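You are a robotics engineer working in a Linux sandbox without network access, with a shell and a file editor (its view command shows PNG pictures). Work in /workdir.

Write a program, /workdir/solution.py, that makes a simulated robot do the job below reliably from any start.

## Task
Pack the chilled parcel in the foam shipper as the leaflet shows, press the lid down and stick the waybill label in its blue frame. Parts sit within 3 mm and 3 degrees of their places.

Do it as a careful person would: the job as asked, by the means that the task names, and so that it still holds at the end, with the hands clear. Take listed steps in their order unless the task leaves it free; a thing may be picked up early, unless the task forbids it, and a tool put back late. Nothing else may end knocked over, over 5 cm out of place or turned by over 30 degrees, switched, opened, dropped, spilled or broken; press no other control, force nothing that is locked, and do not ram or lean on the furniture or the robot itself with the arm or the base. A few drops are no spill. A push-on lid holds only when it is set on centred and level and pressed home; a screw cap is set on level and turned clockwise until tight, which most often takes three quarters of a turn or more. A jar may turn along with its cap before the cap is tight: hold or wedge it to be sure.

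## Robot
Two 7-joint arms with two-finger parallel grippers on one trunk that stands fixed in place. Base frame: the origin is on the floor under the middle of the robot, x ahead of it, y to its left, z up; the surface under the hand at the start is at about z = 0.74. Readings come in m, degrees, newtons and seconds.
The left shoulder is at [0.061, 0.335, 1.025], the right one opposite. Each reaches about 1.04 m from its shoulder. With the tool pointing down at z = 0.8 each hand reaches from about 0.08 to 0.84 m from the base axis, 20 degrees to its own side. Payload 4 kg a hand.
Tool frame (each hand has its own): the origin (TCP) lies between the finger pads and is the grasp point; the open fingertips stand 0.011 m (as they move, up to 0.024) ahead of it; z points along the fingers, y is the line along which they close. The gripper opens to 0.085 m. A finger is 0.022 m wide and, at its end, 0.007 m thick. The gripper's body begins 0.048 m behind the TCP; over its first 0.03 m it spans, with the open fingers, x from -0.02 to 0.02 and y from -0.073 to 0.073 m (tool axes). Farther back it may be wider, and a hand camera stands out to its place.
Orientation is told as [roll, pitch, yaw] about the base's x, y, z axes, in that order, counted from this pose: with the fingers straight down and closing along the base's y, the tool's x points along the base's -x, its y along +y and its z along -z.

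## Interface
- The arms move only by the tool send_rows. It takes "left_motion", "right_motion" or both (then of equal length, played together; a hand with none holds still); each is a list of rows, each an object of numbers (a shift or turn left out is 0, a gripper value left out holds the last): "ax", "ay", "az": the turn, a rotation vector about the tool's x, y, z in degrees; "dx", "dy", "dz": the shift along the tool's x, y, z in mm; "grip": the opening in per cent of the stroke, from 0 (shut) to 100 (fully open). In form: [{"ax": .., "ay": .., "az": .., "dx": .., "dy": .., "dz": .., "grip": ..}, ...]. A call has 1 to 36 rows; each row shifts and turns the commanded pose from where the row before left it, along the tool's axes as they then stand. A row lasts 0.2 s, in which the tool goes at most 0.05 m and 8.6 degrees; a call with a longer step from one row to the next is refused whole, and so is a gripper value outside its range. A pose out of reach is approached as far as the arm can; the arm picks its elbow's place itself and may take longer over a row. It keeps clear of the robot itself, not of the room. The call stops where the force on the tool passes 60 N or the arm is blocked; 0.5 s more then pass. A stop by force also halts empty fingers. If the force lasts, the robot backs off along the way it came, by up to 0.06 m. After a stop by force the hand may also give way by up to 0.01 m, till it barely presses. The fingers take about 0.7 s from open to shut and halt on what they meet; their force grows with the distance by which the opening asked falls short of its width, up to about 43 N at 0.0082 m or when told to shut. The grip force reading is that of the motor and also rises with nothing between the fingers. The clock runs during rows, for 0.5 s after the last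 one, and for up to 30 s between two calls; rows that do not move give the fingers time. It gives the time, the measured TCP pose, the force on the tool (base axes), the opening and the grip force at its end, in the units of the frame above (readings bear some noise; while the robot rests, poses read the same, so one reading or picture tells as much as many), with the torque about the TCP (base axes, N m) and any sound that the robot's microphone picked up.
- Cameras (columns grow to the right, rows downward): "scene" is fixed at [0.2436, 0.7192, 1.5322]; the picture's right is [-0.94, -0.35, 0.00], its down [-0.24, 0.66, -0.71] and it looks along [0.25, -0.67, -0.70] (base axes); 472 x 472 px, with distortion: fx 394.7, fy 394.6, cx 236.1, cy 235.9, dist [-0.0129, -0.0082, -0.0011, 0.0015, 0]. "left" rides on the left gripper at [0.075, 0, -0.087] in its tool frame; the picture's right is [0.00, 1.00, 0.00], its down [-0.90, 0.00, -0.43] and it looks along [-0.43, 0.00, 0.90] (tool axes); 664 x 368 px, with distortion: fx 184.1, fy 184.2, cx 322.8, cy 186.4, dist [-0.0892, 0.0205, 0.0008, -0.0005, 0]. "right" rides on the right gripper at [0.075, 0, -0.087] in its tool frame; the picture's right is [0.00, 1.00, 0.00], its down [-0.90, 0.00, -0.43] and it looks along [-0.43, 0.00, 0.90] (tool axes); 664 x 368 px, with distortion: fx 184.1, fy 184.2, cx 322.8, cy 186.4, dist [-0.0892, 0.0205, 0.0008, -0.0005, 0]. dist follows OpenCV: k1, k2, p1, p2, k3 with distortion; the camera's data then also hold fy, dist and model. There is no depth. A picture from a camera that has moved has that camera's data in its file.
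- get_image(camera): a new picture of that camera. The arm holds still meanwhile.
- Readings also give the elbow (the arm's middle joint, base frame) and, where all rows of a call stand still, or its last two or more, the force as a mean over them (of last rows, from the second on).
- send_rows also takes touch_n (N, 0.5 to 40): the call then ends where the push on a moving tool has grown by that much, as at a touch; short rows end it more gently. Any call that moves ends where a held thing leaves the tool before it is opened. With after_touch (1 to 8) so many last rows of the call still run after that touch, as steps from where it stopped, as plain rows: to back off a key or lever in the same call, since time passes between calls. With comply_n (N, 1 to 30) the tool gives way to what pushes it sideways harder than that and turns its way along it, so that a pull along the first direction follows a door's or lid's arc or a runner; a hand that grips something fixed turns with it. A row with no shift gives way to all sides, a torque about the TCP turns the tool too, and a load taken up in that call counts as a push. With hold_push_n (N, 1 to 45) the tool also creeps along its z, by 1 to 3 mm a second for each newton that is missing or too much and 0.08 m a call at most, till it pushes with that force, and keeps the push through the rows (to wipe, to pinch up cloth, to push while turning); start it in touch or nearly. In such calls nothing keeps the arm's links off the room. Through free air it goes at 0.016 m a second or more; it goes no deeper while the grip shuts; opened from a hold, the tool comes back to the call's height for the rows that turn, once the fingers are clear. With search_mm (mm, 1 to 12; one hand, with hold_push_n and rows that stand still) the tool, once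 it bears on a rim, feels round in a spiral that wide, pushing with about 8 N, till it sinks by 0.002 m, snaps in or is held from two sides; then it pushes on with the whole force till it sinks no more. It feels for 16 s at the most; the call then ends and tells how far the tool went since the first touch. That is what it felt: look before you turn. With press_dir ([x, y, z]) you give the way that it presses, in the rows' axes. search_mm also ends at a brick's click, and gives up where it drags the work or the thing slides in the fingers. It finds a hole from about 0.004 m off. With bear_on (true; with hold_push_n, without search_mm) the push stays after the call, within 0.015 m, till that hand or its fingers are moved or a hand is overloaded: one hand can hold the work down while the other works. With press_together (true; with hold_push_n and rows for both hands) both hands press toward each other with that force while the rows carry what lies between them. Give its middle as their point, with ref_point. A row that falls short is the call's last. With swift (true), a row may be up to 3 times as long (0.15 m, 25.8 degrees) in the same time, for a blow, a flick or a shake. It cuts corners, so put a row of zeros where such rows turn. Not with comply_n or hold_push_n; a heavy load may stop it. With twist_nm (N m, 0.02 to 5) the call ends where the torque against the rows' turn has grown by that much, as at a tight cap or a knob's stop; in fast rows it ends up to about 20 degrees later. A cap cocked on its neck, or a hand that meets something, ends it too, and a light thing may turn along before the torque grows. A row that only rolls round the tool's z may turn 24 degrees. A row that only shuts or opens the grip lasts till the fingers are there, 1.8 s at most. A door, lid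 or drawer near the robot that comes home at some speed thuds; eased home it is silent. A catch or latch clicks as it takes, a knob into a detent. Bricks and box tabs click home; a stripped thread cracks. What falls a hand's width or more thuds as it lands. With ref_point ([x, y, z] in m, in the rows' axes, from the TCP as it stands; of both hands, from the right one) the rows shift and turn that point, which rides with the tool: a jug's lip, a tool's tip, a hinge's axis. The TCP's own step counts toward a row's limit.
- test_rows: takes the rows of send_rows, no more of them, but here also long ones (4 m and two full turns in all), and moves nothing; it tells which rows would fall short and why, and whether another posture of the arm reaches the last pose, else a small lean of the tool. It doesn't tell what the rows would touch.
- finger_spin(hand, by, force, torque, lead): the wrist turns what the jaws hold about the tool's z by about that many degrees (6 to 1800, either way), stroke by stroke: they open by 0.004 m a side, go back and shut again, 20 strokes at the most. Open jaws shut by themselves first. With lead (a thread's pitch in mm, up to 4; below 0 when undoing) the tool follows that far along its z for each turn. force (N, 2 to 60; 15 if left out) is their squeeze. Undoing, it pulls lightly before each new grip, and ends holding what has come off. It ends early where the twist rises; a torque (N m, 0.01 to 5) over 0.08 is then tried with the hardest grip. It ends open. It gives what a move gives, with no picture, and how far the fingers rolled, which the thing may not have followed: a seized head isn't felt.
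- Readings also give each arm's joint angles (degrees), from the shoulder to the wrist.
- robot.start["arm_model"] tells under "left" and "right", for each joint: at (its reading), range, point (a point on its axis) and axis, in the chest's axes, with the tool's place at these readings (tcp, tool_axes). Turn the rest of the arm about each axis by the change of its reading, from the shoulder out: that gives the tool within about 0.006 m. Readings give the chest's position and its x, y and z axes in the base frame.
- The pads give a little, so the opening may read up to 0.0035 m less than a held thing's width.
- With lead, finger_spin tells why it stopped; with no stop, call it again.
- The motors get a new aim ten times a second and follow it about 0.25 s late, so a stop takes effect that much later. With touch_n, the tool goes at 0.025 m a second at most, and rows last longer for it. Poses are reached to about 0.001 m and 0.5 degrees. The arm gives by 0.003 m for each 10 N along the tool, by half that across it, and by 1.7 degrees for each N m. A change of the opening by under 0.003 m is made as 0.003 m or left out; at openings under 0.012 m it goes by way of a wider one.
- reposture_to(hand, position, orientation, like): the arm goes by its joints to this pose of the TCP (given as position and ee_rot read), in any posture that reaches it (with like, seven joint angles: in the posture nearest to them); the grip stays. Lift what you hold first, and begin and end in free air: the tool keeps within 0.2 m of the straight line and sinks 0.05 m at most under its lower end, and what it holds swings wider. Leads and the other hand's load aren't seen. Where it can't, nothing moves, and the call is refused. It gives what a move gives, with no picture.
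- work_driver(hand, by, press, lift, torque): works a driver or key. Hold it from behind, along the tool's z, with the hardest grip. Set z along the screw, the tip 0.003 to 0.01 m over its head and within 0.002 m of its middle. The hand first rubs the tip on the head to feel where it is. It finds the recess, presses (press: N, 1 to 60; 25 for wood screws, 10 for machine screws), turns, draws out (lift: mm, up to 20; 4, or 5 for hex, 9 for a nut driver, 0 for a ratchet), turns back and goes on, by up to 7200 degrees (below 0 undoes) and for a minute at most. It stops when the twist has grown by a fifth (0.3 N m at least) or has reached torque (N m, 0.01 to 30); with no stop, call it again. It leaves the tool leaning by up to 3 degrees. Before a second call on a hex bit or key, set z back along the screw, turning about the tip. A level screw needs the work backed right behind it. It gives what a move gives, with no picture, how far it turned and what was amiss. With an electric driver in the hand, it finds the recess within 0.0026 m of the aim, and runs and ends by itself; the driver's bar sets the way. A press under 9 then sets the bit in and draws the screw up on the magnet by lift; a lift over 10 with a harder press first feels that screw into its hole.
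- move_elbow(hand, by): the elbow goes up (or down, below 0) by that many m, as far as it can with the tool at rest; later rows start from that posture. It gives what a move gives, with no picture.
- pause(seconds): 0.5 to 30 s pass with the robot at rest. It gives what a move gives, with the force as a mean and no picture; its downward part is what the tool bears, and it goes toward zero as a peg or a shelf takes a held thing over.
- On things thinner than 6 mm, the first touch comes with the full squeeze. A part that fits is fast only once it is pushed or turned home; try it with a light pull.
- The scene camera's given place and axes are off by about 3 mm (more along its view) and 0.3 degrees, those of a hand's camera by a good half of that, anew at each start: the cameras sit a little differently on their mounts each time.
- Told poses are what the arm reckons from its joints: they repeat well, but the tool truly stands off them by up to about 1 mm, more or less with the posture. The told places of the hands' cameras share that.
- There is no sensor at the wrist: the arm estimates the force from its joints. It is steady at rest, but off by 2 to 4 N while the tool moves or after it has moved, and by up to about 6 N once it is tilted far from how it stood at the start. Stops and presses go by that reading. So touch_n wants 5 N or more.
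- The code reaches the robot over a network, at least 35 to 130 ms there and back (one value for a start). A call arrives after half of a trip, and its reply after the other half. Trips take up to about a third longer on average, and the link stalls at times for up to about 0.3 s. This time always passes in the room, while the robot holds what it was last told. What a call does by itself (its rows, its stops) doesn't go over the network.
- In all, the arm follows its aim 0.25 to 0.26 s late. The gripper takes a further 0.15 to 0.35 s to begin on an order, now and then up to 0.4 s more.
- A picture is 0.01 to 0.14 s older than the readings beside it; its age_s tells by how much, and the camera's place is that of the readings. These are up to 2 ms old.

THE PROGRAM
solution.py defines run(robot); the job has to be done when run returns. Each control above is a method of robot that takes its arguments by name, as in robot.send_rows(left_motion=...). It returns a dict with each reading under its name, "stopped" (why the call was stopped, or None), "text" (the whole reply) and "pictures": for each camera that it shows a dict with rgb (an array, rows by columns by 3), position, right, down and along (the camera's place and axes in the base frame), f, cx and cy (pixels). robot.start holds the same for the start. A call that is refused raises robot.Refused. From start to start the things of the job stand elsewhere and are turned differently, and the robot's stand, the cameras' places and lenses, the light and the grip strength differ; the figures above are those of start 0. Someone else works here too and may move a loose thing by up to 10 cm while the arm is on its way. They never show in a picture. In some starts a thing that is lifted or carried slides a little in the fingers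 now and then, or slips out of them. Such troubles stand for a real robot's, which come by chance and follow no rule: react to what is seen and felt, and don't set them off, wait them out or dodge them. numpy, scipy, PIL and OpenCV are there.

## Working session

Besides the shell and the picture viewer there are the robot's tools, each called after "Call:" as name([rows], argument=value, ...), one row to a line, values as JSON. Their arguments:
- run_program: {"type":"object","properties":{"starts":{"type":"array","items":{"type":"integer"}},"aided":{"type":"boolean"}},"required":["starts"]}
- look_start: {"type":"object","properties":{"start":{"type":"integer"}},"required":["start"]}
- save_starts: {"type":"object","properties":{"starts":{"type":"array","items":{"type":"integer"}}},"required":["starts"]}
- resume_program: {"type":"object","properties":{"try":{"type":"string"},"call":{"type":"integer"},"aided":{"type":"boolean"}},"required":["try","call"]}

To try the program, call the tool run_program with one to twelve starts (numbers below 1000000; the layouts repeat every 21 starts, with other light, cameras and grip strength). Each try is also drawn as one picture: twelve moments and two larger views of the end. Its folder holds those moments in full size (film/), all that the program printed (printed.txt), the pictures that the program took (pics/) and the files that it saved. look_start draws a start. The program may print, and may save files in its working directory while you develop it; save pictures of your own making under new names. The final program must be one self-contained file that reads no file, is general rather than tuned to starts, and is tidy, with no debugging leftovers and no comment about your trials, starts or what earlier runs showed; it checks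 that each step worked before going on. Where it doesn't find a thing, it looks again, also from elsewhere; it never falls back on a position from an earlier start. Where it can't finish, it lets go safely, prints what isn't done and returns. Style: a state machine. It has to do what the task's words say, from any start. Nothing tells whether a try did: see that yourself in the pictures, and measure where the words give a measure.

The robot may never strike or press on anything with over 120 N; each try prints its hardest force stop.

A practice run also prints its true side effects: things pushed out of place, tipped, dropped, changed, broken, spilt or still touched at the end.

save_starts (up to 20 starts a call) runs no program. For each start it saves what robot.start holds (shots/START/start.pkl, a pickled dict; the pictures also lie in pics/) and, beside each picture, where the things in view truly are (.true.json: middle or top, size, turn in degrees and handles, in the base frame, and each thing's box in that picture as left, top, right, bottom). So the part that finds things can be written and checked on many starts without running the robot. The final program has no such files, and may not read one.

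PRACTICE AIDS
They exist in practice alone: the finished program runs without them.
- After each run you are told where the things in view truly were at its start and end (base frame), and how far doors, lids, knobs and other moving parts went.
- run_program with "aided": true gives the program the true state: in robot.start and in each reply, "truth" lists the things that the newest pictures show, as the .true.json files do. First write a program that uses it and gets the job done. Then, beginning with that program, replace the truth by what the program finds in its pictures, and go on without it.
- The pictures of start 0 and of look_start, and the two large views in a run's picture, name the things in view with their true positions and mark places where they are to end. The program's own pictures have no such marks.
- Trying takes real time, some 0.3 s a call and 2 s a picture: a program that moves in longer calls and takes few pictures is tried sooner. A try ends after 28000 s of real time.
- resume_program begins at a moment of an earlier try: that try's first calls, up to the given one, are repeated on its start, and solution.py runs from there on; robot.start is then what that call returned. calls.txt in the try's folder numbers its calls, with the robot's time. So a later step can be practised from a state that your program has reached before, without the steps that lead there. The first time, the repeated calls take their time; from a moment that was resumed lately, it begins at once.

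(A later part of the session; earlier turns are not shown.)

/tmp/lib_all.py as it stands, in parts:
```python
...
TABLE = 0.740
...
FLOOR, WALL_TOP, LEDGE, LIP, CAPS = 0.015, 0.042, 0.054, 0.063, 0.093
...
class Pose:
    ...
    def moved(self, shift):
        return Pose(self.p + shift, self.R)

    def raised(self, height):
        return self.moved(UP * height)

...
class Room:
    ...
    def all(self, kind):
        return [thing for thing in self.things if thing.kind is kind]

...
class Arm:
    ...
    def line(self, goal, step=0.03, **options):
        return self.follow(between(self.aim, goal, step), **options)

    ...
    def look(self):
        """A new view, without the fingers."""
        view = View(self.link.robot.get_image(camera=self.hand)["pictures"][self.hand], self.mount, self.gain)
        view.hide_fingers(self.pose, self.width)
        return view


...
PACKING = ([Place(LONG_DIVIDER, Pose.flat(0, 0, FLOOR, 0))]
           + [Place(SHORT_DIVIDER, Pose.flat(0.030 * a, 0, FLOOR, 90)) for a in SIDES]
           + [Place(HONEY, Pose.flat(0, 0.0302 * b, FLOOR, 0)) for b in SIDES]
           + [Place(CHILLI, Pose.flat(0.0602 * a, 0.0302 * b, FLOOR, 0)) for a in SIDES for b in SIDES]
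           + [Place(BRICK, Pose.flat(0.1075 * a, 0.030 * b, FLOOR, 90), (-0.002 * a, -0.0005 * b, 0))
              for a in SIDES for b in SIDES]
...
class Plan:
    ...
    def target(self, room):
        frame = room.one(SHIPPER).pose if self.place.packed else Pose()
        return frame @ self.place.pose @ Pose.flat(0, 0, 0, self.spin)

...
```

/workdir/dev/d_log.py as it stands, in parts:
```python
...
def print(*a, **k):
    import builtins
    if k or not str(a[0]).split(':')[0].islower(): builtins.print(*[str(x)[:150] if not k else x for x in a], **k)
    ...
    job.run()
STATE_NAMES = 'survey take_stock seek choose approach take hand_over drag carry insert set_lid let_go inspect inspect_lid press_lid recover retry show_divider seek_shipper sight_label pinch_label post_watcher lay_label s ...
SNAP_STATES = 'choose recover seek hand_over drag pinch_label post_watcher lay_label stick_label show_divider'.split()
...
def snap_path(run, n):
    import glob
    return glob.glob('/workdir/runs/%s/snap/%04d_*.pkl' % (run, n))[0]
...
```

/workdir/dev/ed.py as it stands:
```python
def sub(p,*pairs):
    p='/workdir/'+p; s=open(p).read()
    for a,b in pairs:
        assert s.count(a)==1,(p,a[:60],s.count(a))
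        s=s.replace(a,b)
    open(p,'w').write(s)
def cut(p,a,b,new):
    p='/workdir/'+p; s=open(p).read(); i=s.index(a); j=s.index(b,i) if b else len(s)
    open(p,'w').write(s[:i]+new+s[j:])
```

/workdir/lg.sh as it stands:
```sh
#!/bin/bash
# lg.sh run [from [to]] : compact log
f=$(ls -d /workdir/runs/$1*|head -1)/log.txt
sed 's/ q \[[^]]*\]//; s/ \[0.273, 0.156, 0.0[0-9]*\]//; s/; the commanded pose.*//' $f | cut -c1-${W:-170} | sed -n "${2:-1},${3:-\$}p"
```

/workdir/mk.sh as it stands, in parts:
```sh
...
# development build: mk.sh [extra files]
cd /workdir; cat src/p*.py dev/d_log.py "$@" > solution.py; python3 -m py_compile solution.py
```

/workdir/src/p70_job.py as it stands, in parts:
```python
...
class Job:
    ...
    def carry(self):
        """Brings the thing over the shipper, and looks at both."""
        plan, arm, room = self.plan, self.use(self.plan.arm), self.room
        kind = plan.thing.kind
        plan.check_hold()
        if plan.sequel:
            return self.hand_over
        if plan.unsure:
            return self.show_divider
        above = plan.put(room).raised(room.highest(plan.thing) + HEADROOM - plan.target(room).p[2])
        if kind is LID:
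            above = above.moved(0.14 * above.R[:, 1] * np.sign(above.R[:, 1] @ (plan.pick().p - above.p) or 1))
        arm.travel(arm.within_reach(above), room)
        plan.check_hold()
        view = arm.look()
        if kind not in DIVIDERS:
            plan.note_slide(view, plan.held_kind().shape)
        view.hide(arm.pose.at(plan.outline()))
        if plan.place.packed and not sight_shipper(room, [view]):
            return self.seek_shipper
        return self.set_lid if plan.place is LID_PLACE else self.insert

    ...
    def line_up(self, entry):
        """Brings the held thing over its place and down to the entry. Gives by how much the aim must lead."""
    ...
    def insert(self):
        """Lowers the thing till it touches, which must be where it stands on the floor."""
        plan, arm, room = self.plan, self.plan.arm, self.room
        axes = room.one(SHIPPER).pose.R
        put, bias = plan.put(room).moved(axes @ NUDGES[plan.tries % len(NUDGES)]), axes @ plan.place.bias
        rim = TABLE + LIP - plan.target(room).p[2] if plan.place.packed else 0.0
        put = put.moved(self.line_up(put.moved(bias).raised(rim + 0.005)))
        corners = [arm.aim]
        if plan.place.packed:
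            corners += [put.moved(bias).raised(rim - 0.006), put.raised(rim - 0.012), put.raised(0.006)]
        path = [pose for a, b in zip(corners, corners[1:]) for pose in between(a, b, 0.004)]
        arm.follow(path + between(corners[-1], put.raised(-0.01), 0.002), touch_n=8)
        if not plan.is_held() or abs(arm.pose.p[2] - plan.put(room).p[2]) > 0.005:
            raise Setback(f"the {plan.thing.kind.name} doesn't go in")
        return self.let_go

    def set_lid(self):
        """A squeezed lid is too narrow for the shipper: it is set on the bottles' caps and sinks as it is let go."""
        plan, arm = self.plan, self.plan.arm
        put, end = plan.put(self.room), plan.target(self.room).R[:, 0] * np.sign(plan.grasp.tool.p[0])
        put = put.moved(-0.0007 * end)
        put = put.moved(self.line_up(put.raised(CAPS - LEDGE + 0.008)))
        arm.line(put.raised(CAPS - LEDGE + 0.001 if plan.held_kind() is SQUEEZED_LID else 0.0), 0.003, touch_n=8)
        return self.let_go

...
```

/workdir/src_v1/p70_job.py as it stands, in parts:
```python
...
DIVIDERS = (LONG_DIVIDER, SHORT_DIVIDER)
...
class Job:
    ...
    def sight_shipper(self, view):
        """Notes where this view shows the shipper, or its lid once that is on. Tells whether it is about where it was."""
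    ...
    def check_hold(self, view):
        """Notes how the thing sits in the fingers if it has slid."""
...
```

```bash
cd /workdir; for s in 61 71 72 73; do echo "######## $s"; W=190 ./lg.sh 070_start$s | grep -v "note_slide\] share 0.[0-6]" | awk '!(/note_slide/ && prev~/note_slide/ && substr($0,1,34)==substr(prev,1,34)) {print} {prev=$0}' | grep -B11 -A14 "!! setback.*\(go in\|met some\)" | grep -v "^== recover\|^== retry\|send_ . n2 .0.4[12]"; done
```

```text
######## 61
  #46 t59.1 send_ r n2 [0.8054, -0.0266, 0.821] F [-0.6, 0.1, -0.2] w 0.0195 0.1 
  #47 t61.0 send_ r n7 [0.8062, -0.0253, 0.7934] F [0.7, 1.7, -0.7] w 0.0195 0.1 
  #48 t62.2 send_ r n1 [0.8064, -0.0254, 0.7936] F [1.1, 2.7, 0.7] w 0.0032 16.2 
  #49 t63.6 send_ r n4 [0.803, -0.0256, 0.8135] F [0.5, 0.0, -0.5] w 0.0027 16.2 
== carry #49 t63.6 
  #51 t66.1 send_ r n9 [0.6283, -0.0267, 0.9045] F [-2.0, 0.3, 1.3] w 0.0027 16.3 
  #52 pic right | true-believed tool [-0.4, -0.3, 0.5] yaw -0.3 tilt 0 | shipper [1.2, 0.2] -0.4
     fit[sight_shipper] share 1.00 n146 shift [2.1, 0.8, 0.0] turn 0.1
== insert #52 t66.1 
  #53 t69.0 send_ r n11 [0.6302, -0.0251, 0.8576] F [-1.1, 0.8, 2.6] w 0.0027 15.8 
  #54 t73.4 send_ r n23 [0.6305, -0.0249, 0.8089] F [-0.9, 0.0, 4.0] w 0.0027 16.5 stopped in row 20 (right hand): the force on the tool changed by as much as was asked
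!! setback the long divider doesn't go in
  #55 t75.8 send_ r n9 [0.6302, -0.0252, 0.9033] F [-1.1, 0.1, 0.0] w 0.0027 16.3 
== show_divider #56 t76.7 
  #58 t79.3 send_ r n9 [0.6153, -0.0034, 0.9389] F [0.5, 1.5, 1.9] w 0.0027 16.4 
  #60 t83.4 send_ l n16 [0.5362, 0.1468, 0.9315] F [-2.7, 0.4, 0.5] w 0.0853 0.1 
  #61 pic left | true-believed tool [-3.3, 0.1, 6.0] yaw -0.2 tilt 0 | shipper [0.1, 0.3] -0.5
     fit[align_on_finger] share 0.54 n50 shift [-0.3, -0.2, -0.2] turn 0.0
     fit[note_slide] share 0.78 n137 shift [-3.7, 1.6, 6.2] turn 0.0
     fit[note_slide] share 0.79 n137 shift [-3.7, 1.6, 6.2] turn 0.0
== carry #61 t83.4 
  #63 t87.8 send_ l n16 [0.4205, 0.4503, 1.0207] F [-0.5, 0.3, 1.1] w 0.0853 0.0 
  #65 t90.2 send_ r n9 [0.6306, -0.0255, 0.9103] F [1.6, 2.3, -0.5] w 0.0027 16.1 
--
  #149 t213.8 send_ r n2 [0.4494, 0.0079, 0.8229] F [-0.9, 1.0, 2.4] w 0.0548 0.1 
  #150 t215.4 send_ r n1 [0.4499, 0.0084, 0.8228] F [-1.2, 1.8, -1.4] w 0.0355 20.8 
  #151 t216.8 send_ r n4 [0.4495, 0.008, 0.843] F [0.6, 0.3, -2.5] w 0.0355 20.8 
== carry #151 t216.8 
  #153 t219.4 send_ r n10 [0.6624, -0.0785, 0.938] F [-2.2, 1.2, -1.1] w 0.0355 20.7 
  #154 pic right | true-believed tool [-0.4, 0.0, 0.2] yaw 0.0 tilt 0 | shipper [-0.8, -0.3] 0.3
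     fit[note_slide] share 0.84 n38 shift [-0.5, 0.1, 1.1] turn 0.0
     fit[sight_shipper] share 1.00 n148 shift [-0.4, -0.1, 0.0] turn 0.0
== insert #154 t219.4 
  #155 t222.3 send_ r n11 [0.6617, -0.0782, 0.8907] F [-1.6, 1.4, 0.0] w 0.0348 21.0 
  #156 t226.3 send_ r n23 [0.6621, -0.0784, 0.8439] F [-1.1, -1.2, 1.1] w 0.0348 20.7 stopped in row 17 (right hand): the force on the tool changed by as much as was asked
!! setback the chilli sauce bottle doesn't go in
  #157 t228.7 send_ r n9 [0.662, -0.0781, 0.938] F [-2.6, 0.2, -2.0] w 0.0348 20.7 
== carry #158 t229.6 
  #160 t230.6 send_ r n2 [0.6617, -0.0782, 0.9375] F [-2.6, 0.2, -1.9] w 0.0348 20.7 
  #161 pic right | true-believed tool [-0.8, -0.1, 6.7] yaw 0.0 tilt 0 | shipper [0.5, -0.2] 0.3
     fit[note_slide] share 0.84 n43 shift [0.1, 0.4, 7.6] turn 0.0
     fit[sight_shipper] share 1.00 n146 shift [0.5, -0.0, 0.0] turn 0.0
== insert #161 t230.6 
  #162 t233.1 send_ r n9 [0.6623, -0.0783, 0.8975] F [-0.4, 1.8, 0.0] w 0.0348 20.7 
  #163 t238.1 send_ r n23 [0.6621, -0.0784, 0.8438] F [-1.5, 0.2, 1.1] w 0.0348 21.1 stopped in row 22 (right hand): the force on the tool changed by as much as was asked
== let_go #163 t238.1 
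     LETGO [-0.6, -0.0, -1.6]
--
  #294 t418.1 send_ l n4 [0.6813, 0.3849, 0.8327] F [-0.8, 1.7, -1.5] w 0.0192 20.6 
== carry #294 t418.1 
  #296 t421.2 send_ l n12 [0.6556, 0.0883, 0.9278] F [1.3, -0.9, -0.1] w 0.0187 20.9 
  #297 pic left | true-believed tool [1.4, -0.8, 3.4] yaw -0.4 tilt 0 | shipper [1.5, 0.1] 0.4
     fit[note_slide] share 0.98 n84 shift [0.5, -0.4, 2.3] turn 0.0
     fit[note_slide] share 0.99 n84 shift [0.5, -0.4, 2.5] turn 0.0
     fit[note_slide] share 0.98 n84 shift [0.6, -0.4, 2.3] turn 0.0
     fit[sight_shipper] share 1.00 n71 shift [0.7, 0.1, 0.0] turn 0.1
== insert #297 t421.2 
  #298 t424.1 send_ l n11 [0.6558, 0.0872, 0.8805] F [-1.3, 0.5, -0.2] w 0.0187 20.7 
  #299 t427.9 send_ l n23 [0.6563, 0.089, 0.8351] F [-1.4, -0.4, 1.0] w 0.0187 20.3 stopped in row 17 (left hand): the force on the tool changed by as much as was asked
!! setback the ice brick doesn't go in
  #300 t430.3 send_ l n9 [0.6564, 0.089, 0.9285] F [-1.6, -0.9, -1.5] w 0.0187 20.4 
== carry #301 t431.2 
  #303 t432.2 send_ l n2 [0.6571, 0.09, 0.9281] F [-1.2, -0.2, -0.7] w 0.0187 20.5 
  #304 pic left | true-believed tool [1.3, 0.1, 7.7] yaw -0.4 tilt 1 | shipper [0.8, -0.1] 0.3
     fit[note_slide] share 0.97 n86 shift [-0.0, -0.1, 7.1] turn 0.0
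     fit[sight_shipper] share 1.00 n73 shift [-0.1, -0.1, 0.0] turn 0.0
== insert #304 t432.2 
  #305 t434.7 send_ l n9 [0.6558, 0.0872, 0.8884] F [-2.0, 1.2, 0.0] w 0.0187 20.8 
  #306 t439.3 send_ l n23 [0.6564, 0.0893, 0.8352] F [-0.8, -1.2, 3.2] w 0.0187 21.1 stopped in row 20 (left hand): the force on the tool changed by as much as was asked
== let_go #306 t439.3 
     LETGO [0.0, -0.2, -0.3]
######## 71
  #225 t320.3 send_ r n1 [0.5378, -0.4167, 0.8226] F [0.0, 0.1, 2.6] w 0.0356 26.1 
  #226 t321.6 send_ r n4 [0.5379, -0.4167, 0.8423] F [0.5, -0.1, -1.3] w 0.0356 25.7 
== carry #226 t321.6 
  #228 t324.7 send_ r n12 [0.4368, -0.1227, 0.9375] F [1.1, 0.5, -1.4] w 0.0356 25.7 
  #229 pic right | true-believed tool [-0.1, 0.6, -0.1] yaw 0.0 tilt 0 | shipper [0.3, -0.6] 0.3
     fit[note_slide] share 0.80 n40 shift [-0.2, 0.4, 0.7] turn 0.0
     fit[note_slide] share 0.78 n40 shift [-0.4, 0.4, 1.1] turn 0.0
     fit[sight_shipper] share 1.00 n99 shift [0.5, 0.3, 0.0] turn 0.0
== insert #229 t324.7 
  #230 t327.6 send_ r n11 [0.4377, -0.1228, 0.89] F [0.7, -0.3, -1.2] w 0.0352 25.8 
  #231 t331.1 send_ r n23 [0.4377, -0.1228, 0.8467] F [-0.6, -0.7, -0.3] w 0.0348 25.4 stopped in row 15 (right hand): the force on the tool changed by as much as was asked
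!! setback the chilli sauce bottle doesn't go in
  #232 t333.5 send_ r n9 [0.4367, -0.1223, 0.9377] F [-0.4, -0.7, -1.6] w 0.0348 25.9 
== carry #233 t334.5 
  #235 t335.6 send_ r n2 [0.4364, -0.1218, 0.938] F [0.1, -1.2, -1.6] w 0.0348 26.1 
  #236 pic right | true-believed tool [0.5, 0.5, 9.4] yaw 0.0 tilt 1 | shipper [-0.2, -0.9] 0.3
     fit[note_slide] share 0.80 n45 shift [0.1, 0.6, 9.1] turn 0.0
     fit[note_slide] share 0.78 n45 shift [-0.1, 0.6, 10.0] turn 0.0
     fit[sight_shipper] share 1.00 n99 shift [-0.0, -0.2, 0.0] turn 0.2
== insert #236 t335.6 
  #237 t338.1 send_ r n9 [0.4371, -0.1222, 0.8999] F [-1.3, 0.2, -1.0] w 0.0348 25.8 
  #238 t339.1 send_ r n2 [0.4379, -0.123, 0.8995] F [-1.1, 0.4, -1.1] w 0.0348 26.4 
  #239 t343.6 send_ r n23 [0.4391, -0.123, 0.8468] F [0.0, -0.5, 1.2] w 0.0348 25.8 stopped in row 20 (right hand): the force on the tool changed by as much as was asked
######## 72
  #241 t360.8 send_ l n6 [0.7129, 0.383, 0.815] F [0.9, -0.2, 1.3] w 0.0356 0.0 
  #242 t362.2 send_ l n1 [0.713, 0.383, 0.8153] F [1.1, 0.1, 1.3] w 0.0188 42.6 
  #243 t363.6 send_ l n4 [0.7131, 0.3828, 0.8357] F [-1.2, 0.6, -0.9] w 0.0188 43.3 
== carry #243 t363.6 
  #245 t367.5 send_ l n15 [0.5062, -0.0237, 0.9307] F [-0.5, -0.4, -1.4] w 0.0188 42.2 
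  #246 pic left | true-believed tool [0.2, -0.6, 3.4] yaw 0.4 tilt 0 | shipper [0.0, -0.4] 0.1
     fit[note_slide] share 1.00 n83 shift [0.3, -0.0, 2.3] turn 0.0
     fit[sight_shipper] share 1.00 n73 shift [0.4, -0.6, 0.0] turn 0.1
== insert #246 t367.5 
  #247 t370.5 send_ l n11 [0.5049, -0.0232, 0.8834] F [0.9, -0.8, 0.9] w 0.0188 42.6 
  #248 t374.3 send_ l n23 [0.5073, -0.0239, 0.8382] F [0.7, 0.1, 0.5] w 0.0188 42.2 stopped in row 16 (left hand): the force on the tool changed by as much as was asked
!! setback the ice brick doesn't go in
  #249 t376.7 send_ l n9 [0.5067, -0.0235, 0.9303] F [0.4, -0.8, -1.0] w 0.0188 42.7 
== carry #250 t377.7 
  #252 t378.9 send_ l n2 [0.5067, -0.0235, 0.9303] F [0.3, -1.1, -1.3] w 0.0188 42.5 
  #253 pic left | true-believed tool [0.4, -0.1, 9.0] yaw -0.1 tilt 1 | shipper [-0.3, 0.2] 0.0
     fit[note_slide] share 0.98 n89 shift [0.3, -0.1, 7.9] turn 0.0
     fit[note_slide] share 0.99 n89 shift [0.2, -0.1, 8.0] turn 0.0
     fit[note_slide] share 0.98 n89 shift [0.4, -0.1, 7.8] turn 0.0
     fit[sight_shipper] share 1.00 n73 shift [0.1, 0.1, 0.0] turn 0.0
== insert #253 t378.9 
  #254 t381.4 send_ l n9 [0.5056, -0.0228, 0.8909] F [0.1, -0.5, 0.3] w 0.0188 42.6 
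  #255 t386.1 send_ l n23 [0.5076, -0.0232, 0.8385] F [0.7, -0.3, 1.5] w 0.0188 42.7 stopped in row 20 (left hand): the force on the tool changed by as much as was asked
######## 73
  #258 t372.3 send_ l n2 [0.8813, 0.2753, 0.8354] F [-3.0, 2.0, -0.3] w 0.0752 0.1 
  #259 t374.5 send_ l n8 [0.8814, 0.275, 0.8021] F [-2.5, 1.6, 0.0] w 0.0752 0.1 
  #260 t375.4 send_ l n2 [0.8804, 0.2755, 0.8022] F [-1.0, 2.2, 0.7] w 0.0752 0.0 
  #261 t377.2 send_ l n1 [0.8804, 0.2756, 0.8024] F [-0.9, 2.3, 0.7] w 0.0548 29.6 
  #262 t378.6 send_ l n4 [0.8802, 0.2754, 0.822] F [-0.5, 3.2, -1.1] w 0.0548 29.7 
== carry #262 t378.6 
  #264 t381.2 send_ l n10 [0.6606, 0.3255, 0.9173] F [-0.7, 3.2, 0.1] w 0.0548 29.3 
  #265 pic left | true-believed tool [-0.4, 0.5, -0.5] yaw 0.2 tilt 0 | shipper [-0.4, 1.1] 0.3
     fit[note_slide] share 1.00 n46 shift [-5.4, -0.0, 7.6] turn 0.0
== insert #265 t381.2 
  #266 t382.7 send_ l n22 [0.66, 0.3257, 0.8921] F [-0.6, 2.1, -0.3] w 0.044 0.1 heard: thud stopped in row 6 (left hand): the held thing left the tool
!! setback the ice brick met something above its place
  #267 t384.1 send_ l n4 [0.6602, 0.325, 0.9269] F [-2.6, 2.1, -1.2] w 0.0 19.0 
== seek #268 t385.0 
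  #270 t387.1 send_ l n7 [0.722, 0.4748, 0.9036] F [-0.8, 2.2, 1.4] w 0.0851 0.0 
  #271 pic left
  #273 t389.1 send_ l n6 [0.6564, 0.3249, 0.9432] F [0.3, 0.8, 0.2] w 0.0851 0.1 
  #274 pic left
  #276 t391.1 send_ l n6 [0.4935, 0.3426, 0.9032] F [-1.8, 2.3, 0.2] w 0.0851 0.0 
  #277 pic left
     fit[sight_shipper] share 1.00 n5 shift [-0.0, 0.3, 0.0] turn 0.3
== choose #277 t391.1 
     FOUND ice brick [0.661, 0.32, 0.774] tilt 0 False ('err', [-0.1, 0.1, 0.0], 'tilt', 0)
```

```bash
cd /workdir; for s in 61 70; do echo "######## $s"; W=190 ./lg.sh 070_start$s | grep -v "note_slide\] share 0.[0-6]" | awk '!(/note_slide/ && prev~/note_slide/ && substr($0,1,34)==substr(prev,1,34)) {print} {prev=$0}' | grep -B26 -A22 "!! setback.*\(seated\)" | grep -v "^== recover\|^== retry\|send_ . n2 .0.4[12]"; done
```

```text
######## 61
  #357 t533.5 send_ l n6 [0.5637, 0.223, 0.8553] F [-1.1, 0.3, 0.8] w 0.0848 0.1 
  #358 pic left | true-believed base [1.5, -2.3, 0.0] yaw -0.1 tilt 0 | shipper [1.0, 0.4] 0.3
== take #358 t533.5 
  #359 t534.9 send_ l n2 [0.5643, 0.2227, 0.8412] F [0.1, 0.3, 0.0] w 0.0848 0.0 
  #360 t536.6 send_ l n6 [0.5642, 0.2221, 0.8189] F [-1.3, 0.6, 0.6] w 0.0848 0.0 
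  #361 t538.5 send_ l n1 [0.5647, 0.2222, 0.8217] F [-2.0, 2.0, 6.4] w 0.0548 16.4 
  #362 t539.4 send_ l n2 [0.5645, 0.2221, 0.8229] F [-2.6, 2.1, 7.6] w 0.048 15.7 
  #363 t540.8 send_ l n4 [0.5642, 0.222, 0.8393] F [0.1, 1.7, -1.7] w 0.0445 17.0 
== carry #363 t540.8 
  #365 t543.5 send_ l n17 [0.5192, 0.1374, 0.9396] F [-0.2, 1.0, 0.9] w 0.0253 1.9 stopped in row 12 (left hand): the held thing left the tool
!! setback the left arm was stopped on its way
  #366 t544.4 send_ l n2 [0.5192, 0.1374, 0.9396] F [-0.9, 0.8, 1.1] w 0.0 16.8 
== seek #367 t545.4 
== inspect_lid #367 t545.4 
  #369 t546.8 send_ l n3 [0.5647, 0.0835, 0.8892] F [-4.2, 0.7, -0.3] w 0.0853 0.2 
  #370 pic left
     fit[inspect_lid] share 0.08 n262 shift [0.8, -0.4, 0.2] turn 2.1
  #372 t548.9 send_ l n6 [0.4171, 0.085, 0.8697] F [-1.3, 1.1, 0.5] w 0.0853 0.0 
  #373 pic left
  #375 t551.2 send_ l n6 [0.5798, 0.0659, 0.9097] F [-3.9, 0.5, 0.5] w 0.0853 0.0 
  #376 pic left
  #378 t553.3 send_ l n6 [0.6459, 0.2164, 0.8696] F [-1.6, -1.0, 0.0] w 0.0853 0.0 
  #379 pic left
!! setback the lid isn't seated
  #380 t555.7 send_ l n2 [0.6458, 0.2161, 0.8695] F [-1.7, -1.0, 0.1] w 0.0853 0.0 
== choose #381 t556.6 
== approach #381 t556.6 lid left pitch 0 lean 0 depth 17 cost 0
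  #383 t560.1 send_ l n14 [0.5238, 0.1921, 0.8549] F [-0.2, 0.1, 0.0] w 0.0853 0.0 
  #384 pic left | true-believed base [1.3, -0.2, 0.5] yaw -0.5 tilt 0 | shipper [1.0, -0.6] 0.3
== take #384 t560.1 
  #385 t561.4 send_ l n2 [0.5247, 0.1919, 0.8416] F [0.1, 0.0, 0.9] w 0.0853 0.0 
  #386 t563.2 send_ l n6 [0.5243, 0.192, 0.8194] F [-1.8, 1.1, 0.7] w 0.0853 0.0 
  #387 t564.9 send_ l n1 [0.5248, 0.1921, 0.8214] F [-2.5, 0.5, 4.7] w 0.0565 17.5 
  #388 t565.8 send_ l n2 [0.5248, 0.1922, 0.8229] F [-3.8, 1.0, 8.8] w 0.0488 17.8 
  #389 t567.2 send_ l n4 [0.5245, 0.1921, 0.8392] F [-2.7, 1.4, -0.6] w 0.0445 17.5 
== carry #389 t567.2 
  #391 t571.2 send_ l n17 [0.4878, 0.0766, 0.9378] F [-0.9, 1.7, 0.3] w 0.0445 17.7 
  #392 pic left | true-believed tool [-1.7, -0.4, 8.6] yaw -0.3 tilt 5 | shipper [1.0, -0.6] 0.3
     fit[note_slide] share 0.95 n133 shift [-1.3, 0.1, 2.1] turn 4.1
     fit[note_slide] share 0.86 n133 shift [-2.0, 0.1, 2.1] turn 4.1
     fit[note_slide] share 0.95 n133 shift [-1.5, 0.1, 2.1] turn 4.0
     fit[note_slide] share 0.86 n133 shift [-2.0, 0.1, 2.1] turn 4.2
     fit[sight_shipper] share 1.00 n43 shift [-1.0, -0.6, 0.0] turn 0.1
== set_lid #392 t571.2 
######## 70
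  #272 pic left | true-believed base [-0.1, 0.6, 0.0] yaw -0.1 tilt 0 | shipper [-0.2, 0.0] -0.3
== take #272 t413.9 
  #273 t415.3 send_ l n2 [0.5047, 0.1099, 0.8409] F [-0.4, -0.2, 0.3] w 0.0852 0.0 
  #274 t417.1 send_ l n6 [0.5044, 0.1097, 0.8185] F [0.2, -0.2, 1.1] w 0.0852 0.0 
  #275 t418.1 send_ l n2 [0.5049, 0.1111, 0.819] F [0.3, -0.7, 0.6] w 0.0852 0.0 
  #276 t420.0 send_ l n1 [0.5058, 0.1101, 0.8218] F [0.8, 0.0, 4.5] w 0.0524 21.3 
  #277 t421.0 send_ l n2 [0.5057, 0.1101, 0.8232] F [0.2, -0.2, 7.0] w 0.0444 25.5 
  #278 t423.1 send_ l n4 [0.5053, 0.1109, 0.8386] F [-0.1, -0.3, -0.3] w 0.0424 24.8 
== carry #278 t423.1 
  #280 t424.6 send_ l n17 [0.4977, 0.1015, 0.9393] F [0.8, 0.2, -0.7] w 0.0324 0.1 stopped in row 5 (left hand): the held thing left the tool
!! setback the left arm was stopped on its way
  #281 t425.7 send_ l n2 [0.4978, 0.1018, 0.9391] F [0.8, 0.7, -0.9] w 0.0 21.7 
== seek #282 t426.7 
== inspect_lid #282 t426.7 
  #284 t428.3 send_ l n3 [0.568, 0.1007, 0.8901] F [-1.0, 1.2, -0.8] w 0.0852 0.0 
  #285 pic left
     fit[inspect_lid] share 0.35 n266 shift [9.8, -5.4, -0.3] turn 5.8
  #287 t430.5 send_ l n5 [0.4939, 0.2322, 0.8702] F [0.3, -0.3, -1.1] w 0.0852 0.1 
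  #288 pic left
  #290 t433.0 send_ l n6 [0.5914, 0.1011, 0.9093] F [-1.0, -0.2, 0.1] w 0.0852 0.1 
  #291 pic left
  #293 t435.1 send_ l n6 [0.4932, -0.0316, 0.8696] F [0.3, 0.5, 0.2] w 0.0852 0.1 
  #294 pic left
!! setback the lid isn't seated
  #295 t438.0 send_ l n2 [0.4936, -0.0316, 0.87] F [0.3, 0.4, 0.0] w 0.0852 0.0 
== choose #296 t439.0 
== approach #296 t439.0 lid left pitch 0 lean 0 depth 17 cost 0
  #298 t440.9 send_ l n6 [0.505, 0.1101, 0.8546] F [1.2, 0.0, 0.6] w 0.0852 0.0 
  #299 pic left | true-believed base [0.1, 0.4, -0.1] yaw 0.1 tilt 0 | shipper [-0.2, 0.0] -0.3
== take #299 t440.9 
  #300 t442.4 send_ l n2 [0.5057, 0.1099, 0.8417] F [0.3, -1.6, 0.2] w 0.0852 0.1 
  #301 t444.2 send_ l n6 [0.5055, 0.1099, 0.8194] F [0.3, 1.2, 0.2] w 0.0852 0.1 
  #302 t445.9 send_ l n1 [0.5061, 0.1099, 0.8217] F [-0.5, 0.7, 3.4] w 0.0544 21.5 
  #303 t446.9 send_ l n2 [0.506, 0.1099, 0.8234] F [-0.4, 2.5, 7.8] w 0.0452 21.0 
  #304 t448.3 send_ l n4 [0.5052, 0.1107, 0.839] F [0.5, -0.1, -0.8] w 0.0424 24.0 
== carry #304 t448.3 
  #306 t452.5 send_ l n17 [0.3933, -0.0301, 0.9381] F [-0.9, 1.1, 0.3] w 0.0424 23.9 
  #307 pic left | true-believed tool [-0.7, -0.2, 8.2] yaw -0.3 tilt 4 | shipper [-0.2, 0.0] -0.3
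     fit[note_slide] share 0.90 n134 shift [-2.2, 0.5, 6.9] turn 3.5
     fit[note_slide] share 0.92 n134 shift [-2.2, 0.5, 6.8] turn 3.4
     fit[note_slide] share 0.89 n134 shift [-2.2, 0.5, 6.8] turn 3.4
     fit[sight_shipper] share 1.00 n40 shift [-1.1, -0.7, 0.0] turn 0.1
== set_lid #307 t452.5 
  #308 t454.5 send_ l n6 [0.5327, -0.0259, 0.9403] F [-1.6, 0.6, -0.3] w 0.0424 24.1 
```

```bash
cd /workdir/dev; python3 - <<'E'
from ed import *
sub('src/p70_job.py',
("""        plan.check_hold()
        view = arm.look()
        if kind not in DIVIDERS:
""","""        plan.check_hold()
        if not plan.place.packed:
            return self.set_down
        view = arm.look()
        if kind not in DIVIDERS:
"""),
("        if plan.place.packed and not sight_shipper(room, [view]):\n","        if not sight_shipper(room, [view]):\n"),
("""        rim = TABLE + LIP - plan.target(room).p[2] if plan.place.packed else 0.0
        put = put.moved(self.line_up(put.moved(bias).raised(rim + 0.005)))
        corners = [arm.aim]
        if plan.place.packed:
            corners += [put.moved(bias).raised(rim - 0.006), put.raised(rim - 0.012), put.raised(0.006)]
""","""        rim = LIP - FLOOR
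        put = put.moved(self.line_up(put.moved(bias).raised(rim + 0.005)))
        corners = [arm.aim, put.moved(bias).raised(rim - 0.006), put.raised(rim - 0.012), put.raised(0.006)]
"""),
("""    def set_lid(self):
""","""    def set_down(self):
        \"\"\"Lowers the thing onto its spot outside the shipper till it touches.\"\"\"
        plan = self.plan
        put = plan.put(self.room)
        put = put.moved(self.line_up(put.raised(0.025)))
        plan.arm.line(put.raised(-0.012), 0.002, touch_n=8)
        plan.check_hold()
        return self.let_go

    def set_lid(self):
"""))
sub('dev/d_log.py',("insert set_lid","insert set_down set_lid"))
E
ls ../runs/070_start63/snap | tr '\n' ' '; cat > x36.py <<'E'
RESUME = (snap_path('070_start63', 250), 'choose')
STOP_AT = lambda job, name: name == 'choose' and all(map(job.room.at, PACKING[:-1]))
E
cd ..; ./mk.sh dev/x36.py
```

```text
0040_choose.pkl 0060_choose.pkl 0076_choose.pkl 0093_choose.pkl 0112_choose.pkl 0130_choose.pkl 0148_choose.pkl 0164_choose.pkl 0180_choose.pkl 0197_choose.pkl 0217_choose.pkl 0233_choose.pkl 0250_choose.pkl 0263_recover.pkl 0271_recover.pkl 0278_recover.pkl 0286_recover.pkl 0295_recover.pkl 0303_recover.pkl 0310_recover.pkl 0317_recover.pkl 0328_choose.pkl 0344_choose.pkl 0361_choose.pkl 0382_choose.pkl 0398_choose.pkl 0401_pinch_label.pkl 0410_post_watcher.pkl 0413_lay_label.pkl 0419_stick_label.pkl 0426_choose.pkl 0478_choose.pkl 
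```

Call:
resume_program(try="070_start63", call=250, aided=true)

```text
start 63: the program ran to its end; ended at 420 s after 30 calls; force stops 0; side effects: none; picture: runs/071_start63/film.png
truly, at the start (base frame, m): foam shipper middle [0.571, -0.093, 0.771], turned -91.0 degrees; long divider middle [0.763, -0.07, 0.767], turned -90.0 degrees; short divider middle [0.725, -0.07, 0.767], turned -90.0 degrees; short divider middle [0.687, -0.07, 0.767], turned -90.0 degrees; chilli sauce bottle middle [0.387, -0.196, 0.779], turned 24.0 degrees; honey bottle middle [0.439, -0.113, 0.779], turned 86.0 degrees; chilli sauce bottle middle [0.592, -0.333, 0.779], turned -156.0 degrees; chilli sauce bottle middle [0.525, -0.458, 0.779], turned -10.0 degrees; honey bottle middle [0.638, -0.455, 0.779], turned 58.0 degrees; chilli sauce bottle middle [0.37, -0.36, 0.779], turned 145.0 degrees; ice brick middle [0.799, 0.25, 0.774], turned 16.0 degrees; ice brick middle [0.568, 0.326, 0.774], turned -56.0 degrees; ice brick middle [0.423, 0.388, 0.774], turned -174.0 degrees; ice brick middle [0.88, 0.264, 0.774], turned 146.0 degrees; foam lid middle [0.575, 0.169, 0.777], turned -1.0 degrees; waybill label middle [0.731, -0.323, 0.815], turned -104.0 degrees
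truly, at the end (base frame, m): foam shipper middle [0.572, -0.093, 0.771], turned -91.0 degrees; long divider middle [0.572, -0.093, 0.777], turned -91.0 degrees; short divider middle [0.572, -0.063, 0.777], turned 180.0 degrees; short divider middle [0.571, -0.124, 0.777], turned 179.0 degrees; chilli sauce bottle middle [0.601, -0.155, 0.794], turned 52.0 degrees; honey bottle middle [0.603, -0.094, 0.794], turned 54.0 degrees; chilli sauce bottle middle [0.541, -0.154, 0.794], turned -156.0 degrees; chilli sauce bottle middle [0.543, -0.033, 0.794], turned -9.0 degrees; honey bottle middle [0.541, -0.094, 0.794], turned 56.0 degrees; chilli sauce bottle middle [0.602, -0.034, 0.794], turned -152.0 degrees; ice brick middle [0.6, -0.202, 0.789], turned 89.0 degrees; ice brick middle [0.541, -0.2, 0.789], turned -91.0 degrees; ice brick middle [0.604, 0.013, 0.789], turned -91.0 degrees; ice brick middle [0.543, 0.015, 0.789], turned 89.0 degrees; foam lid middle [0.575, 0.169, 0.777], turned -1.0 degrees; waybill label middle [0.731, -0.323, 0.815], turned -104.0 degrees
```

```bash
cd /workdir; W=170 ./lg.sh 071 | grep -v note_slide
```

```text
== choose #250 t369.1 
== approach #250 t369.1 ice brick left pitch 29 lean 0 depth 28 cost 4
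  #252 t372.0 send_ l n11 [0.8774, 0.2669, 0.8486] F [-0.4, 0.3, 1.5] w 0.0747 0.1 
  #253 pic left | true-believed base [-0.3, 0.4, 0.0] yaw -0.1 tilt 0 | shipper [-0.1, -0.0] -0.3
== take #253 t372.0 
  #254 t373.1 send_ l n2 [0.8762, 0.2668, 0.835] F [-0.5, -0.4, 0.8] w 0.0747 0.0 
  #255 t375.3 send_ l n8 [0.8761, 0.2667, 0.8018] F [0.0, -0.1, 1.5] w 0.0747 0.1 
  #256 t377.3 send_ l n1 [0.8762, 0.2666, 0.8023] F [0.3, 0.2, 1.4] w 0.0547 39.6 
  #257 t378.7 send_ l n4 [0.8766, 0.2668, 0.8224] F [0.0, -0.3, -0.6] w 0.0547 39.9 
== carry #257 t378.7 
  #259 t381.7 send_ l n12 [0.6596, 0.3249, 0.9172] F [1.8, -0.4, 1.4] w 0.0547 39.4 
== set_down #259 t381.7 
  #260 t386.0 send_ l n19 [0.6597, 0.3253, 0.8273] F [0.9, -0.5, 1.4] w 0.0547 39.4 
  #261 t389.9 send_ l n20 [0.6595, 0.3257, 0.8026] F [0.1, -0.4, 2.2] w 0.0547 39.2 stopped in row 17 (left hand): the force on the tool changed by as much as was asked
== let_go #261 t389.9 
     LETGO [1.0, 0.5, 0.3]
  #262 t391.1 send_ l n1 [0.6596, 0.3257, 0.8026] F [0.4, -0.4, 1.8] w 0.0699 0.2 
  #263 t393.0 send_ l n7 [0.6599, 0.3259, 0.8956] F [1.2, 0.0, 0.4] w 0.0699 0.1 
  #264 t394.2 send_ l n1 [0.6598, 0.3258, 0.8945] F [0.6, 1.3, 1.6] w 0.0849 0.0 
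== choose #264 t394.2 
== approach #264 t394.2 ice brick left pitch 0 lean 0 depth 18 cost 9
  #266 t398.3 send_ l n17 [0.6602, 0.3196, 0.8504] F [-0.3, -0.8, 2.9] w 0.0361 0.1 
  #267 pic left | true-believed base [0.0, 1.0, 0.0] yaw 0.0 tilt 0 | shipper [-0.1, -0.0] -0.3
== take #267 t398.3 
  #268 t399.4 send_ l n2 [0.6599, 0.3204, 0.8371] F [0.4, -0.5, 1.3] w 0.0361 0.0 
  #269 t401.2 send_ l n6 [0.66, 0.3209, 0.8132] F [0.5, -0.4, 1.5] w 0.0361 0.1 
  #270 t402.5 send_ l n1 [0.66, 0.321, 0.8133] F [0.4, -0.3, 1.6] w 0.0189 39.6 
  #271 t403.9 send_ l n4 [0.6599, 0.3204, 0.834] F [0.6, 0.9, -0.3] w 0.0189 39.8 
== carry #271 t403.9 
  #273 t407.2 send_ l n13 [0.5427, 0.0147, 0.9284] F [0.0, -0.1, 0.4] w 0.0189 40.0 
  #274 pic left | true-believed tool [-0.8, -0.4, 0.1] yaw -0.1 tilt 0 | shipper [-0.1, -0.0] -0.3
     fit[sight_shipper] share 1.00 n120 shift [-0.1, -0.2, 0.0] turn 0.1
== insert #274 t407.2 
  #275 t410.1 send_ l n11 [0.5441, 0.0131, 0.882] F [0.0, -0.2, 0.4] w 0.0189 40.0 
  #276 t414.9 send_ l n23 [0.5432, 0.015, 0.8272] F [-0.2, -0.1, 2.3] w 0.0189 39.9 stopped in row 21 (left hand): the force on the tool changed by as much as was asked
== let_go #276 t414.9 
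     LETGO [0.3, 0.2, -1.1]
  #277 t416.5 send_ l n1 [0.5432, 0.015, 0.8272] F [-0.1, -0.2, 1.8] w 0.026 0.0 
  #278 t418.3 send_ l n6 [0.5435, 0.0148, 0.8954] F [0.5, 0.3, 0.6] w 0.026 0.1 
  #279 t420.0 send_ l n1 [0.5435, 0.0148, 0.8953] F [0.5, 0.3, 0.7] w 0.0851 0.0 
== inspect #279 t420.0 
  #280 pic left | true-believed box [0.3, 0.5, 0.0] yaw -0.2 tilt 0 | shipper [-0.1, 0.2] -0.2
     fit[sight_shipper] share 1.00 n119 shift [0.0, -0.2, 0.0] turn 0.1
     fit[stands_packed] share 0.84 n97 shift [0.3, 0.3, 0.0] turn 0.1
== choose #280 t420.0 
== end t420.0
```

```bash
cd /workdir; ls v | grep -i "leaf" ; ls runs/070_start72/film; python3 -c "
from PIL import Image; print(Image.open('runs/070_start72/film.png').size)"
```

```text
leaf.png
00_0s.png
01_24s.png
02_65s.png
03_88s.png
04_114s.png
05_143s.png
06_203s.png
07_253s.png
08_317s.png
09_397s.png
10_549s.png
11_628s.png
(1280, 1000)
```

View /workdir/runs/070_start72/film.png

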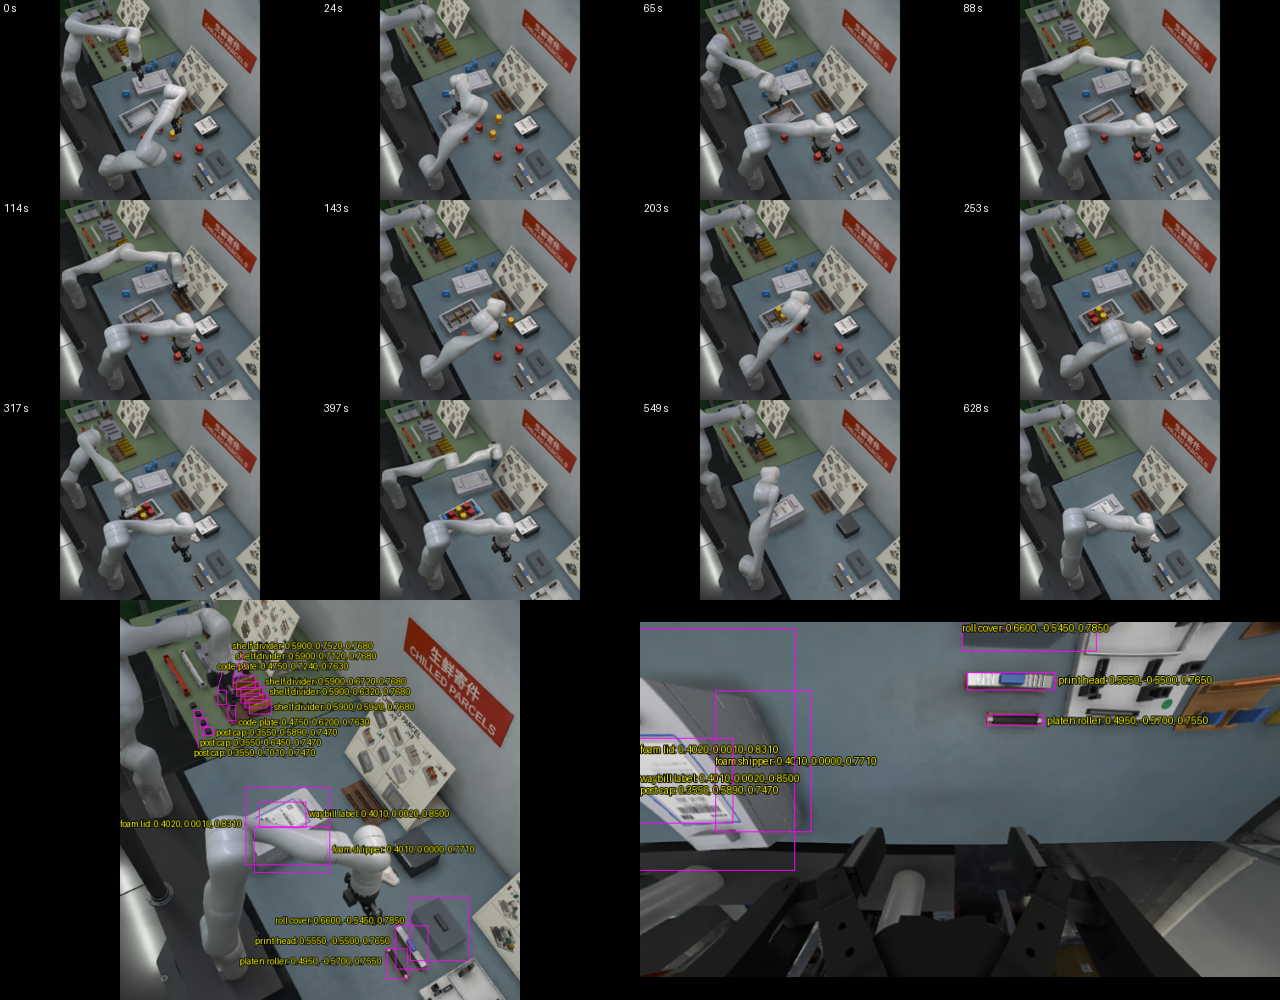

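View /workdir/v/leaf.png

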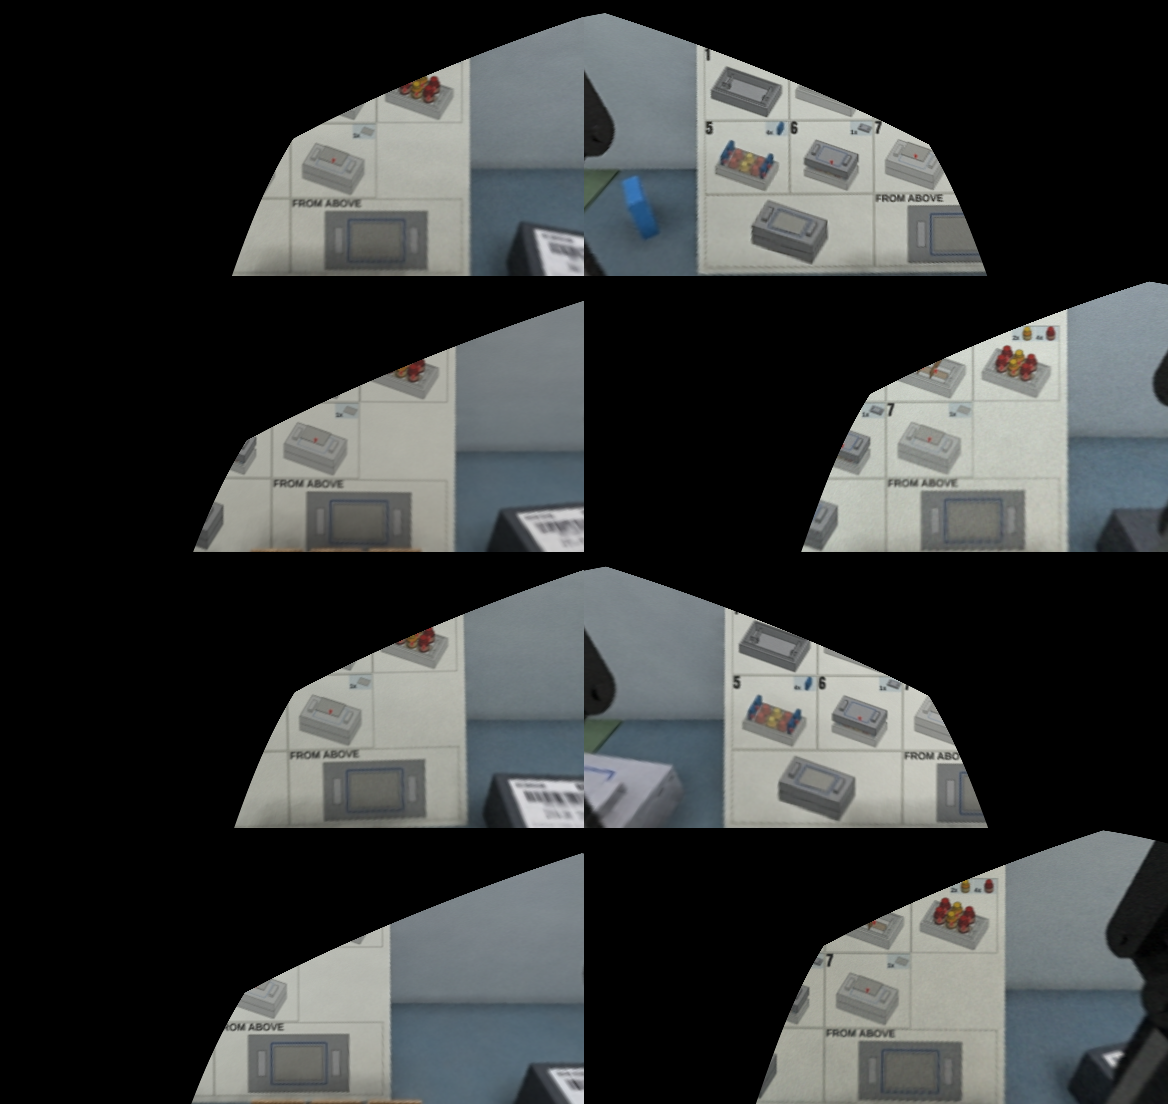

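```bash
cd /workdir && ls src && wc -l src/*.py && cat mk.sh && ls | head -80
```

```text
p00_head.py
p05_const.py
p10_geom.py
p20_kin.py
p25_hand.py
p30_view.py
p35_fit.py
p40_kinds.py
p45_room.py
p50_arm.py
p60_plan.py
p65_label.py
p68_find.py
p69_fallen.py
p70_job.py
    16 src/p00_head.py
    13 src/p05_const.py
    92 src/p10_geom.py
    79 src/p20_kin.py
    45 src/p25_hand.py
   119 src/p30_view.py
   197 src/p35_fit.py
   141 src/p40_kinds.py
    90 src/p45_room.py
   241 src/p50_arm.py
   235 src/p60_plan.py
   138 src/p65_label.py
    94 src/p68_find.py
   245 src/p69_fallen.py
   558 src/p70_job.py
  2303 total
#!/bin/bash
# development build: mk.sh [extra files]
cd /workdir; cat src/p*.py dev/d_log.py "$@" > solution.py; python3 -m py_compile solution.py
__pycache__
cam.py
dev
ev.py
kin0.py
last.sh
lay.py
lg.sh
mk.sh
mont.py
pics
runs
rv.py
shots
solution.py
src
src_v1
src_v2
src_v3
src_v4
start0
v
```

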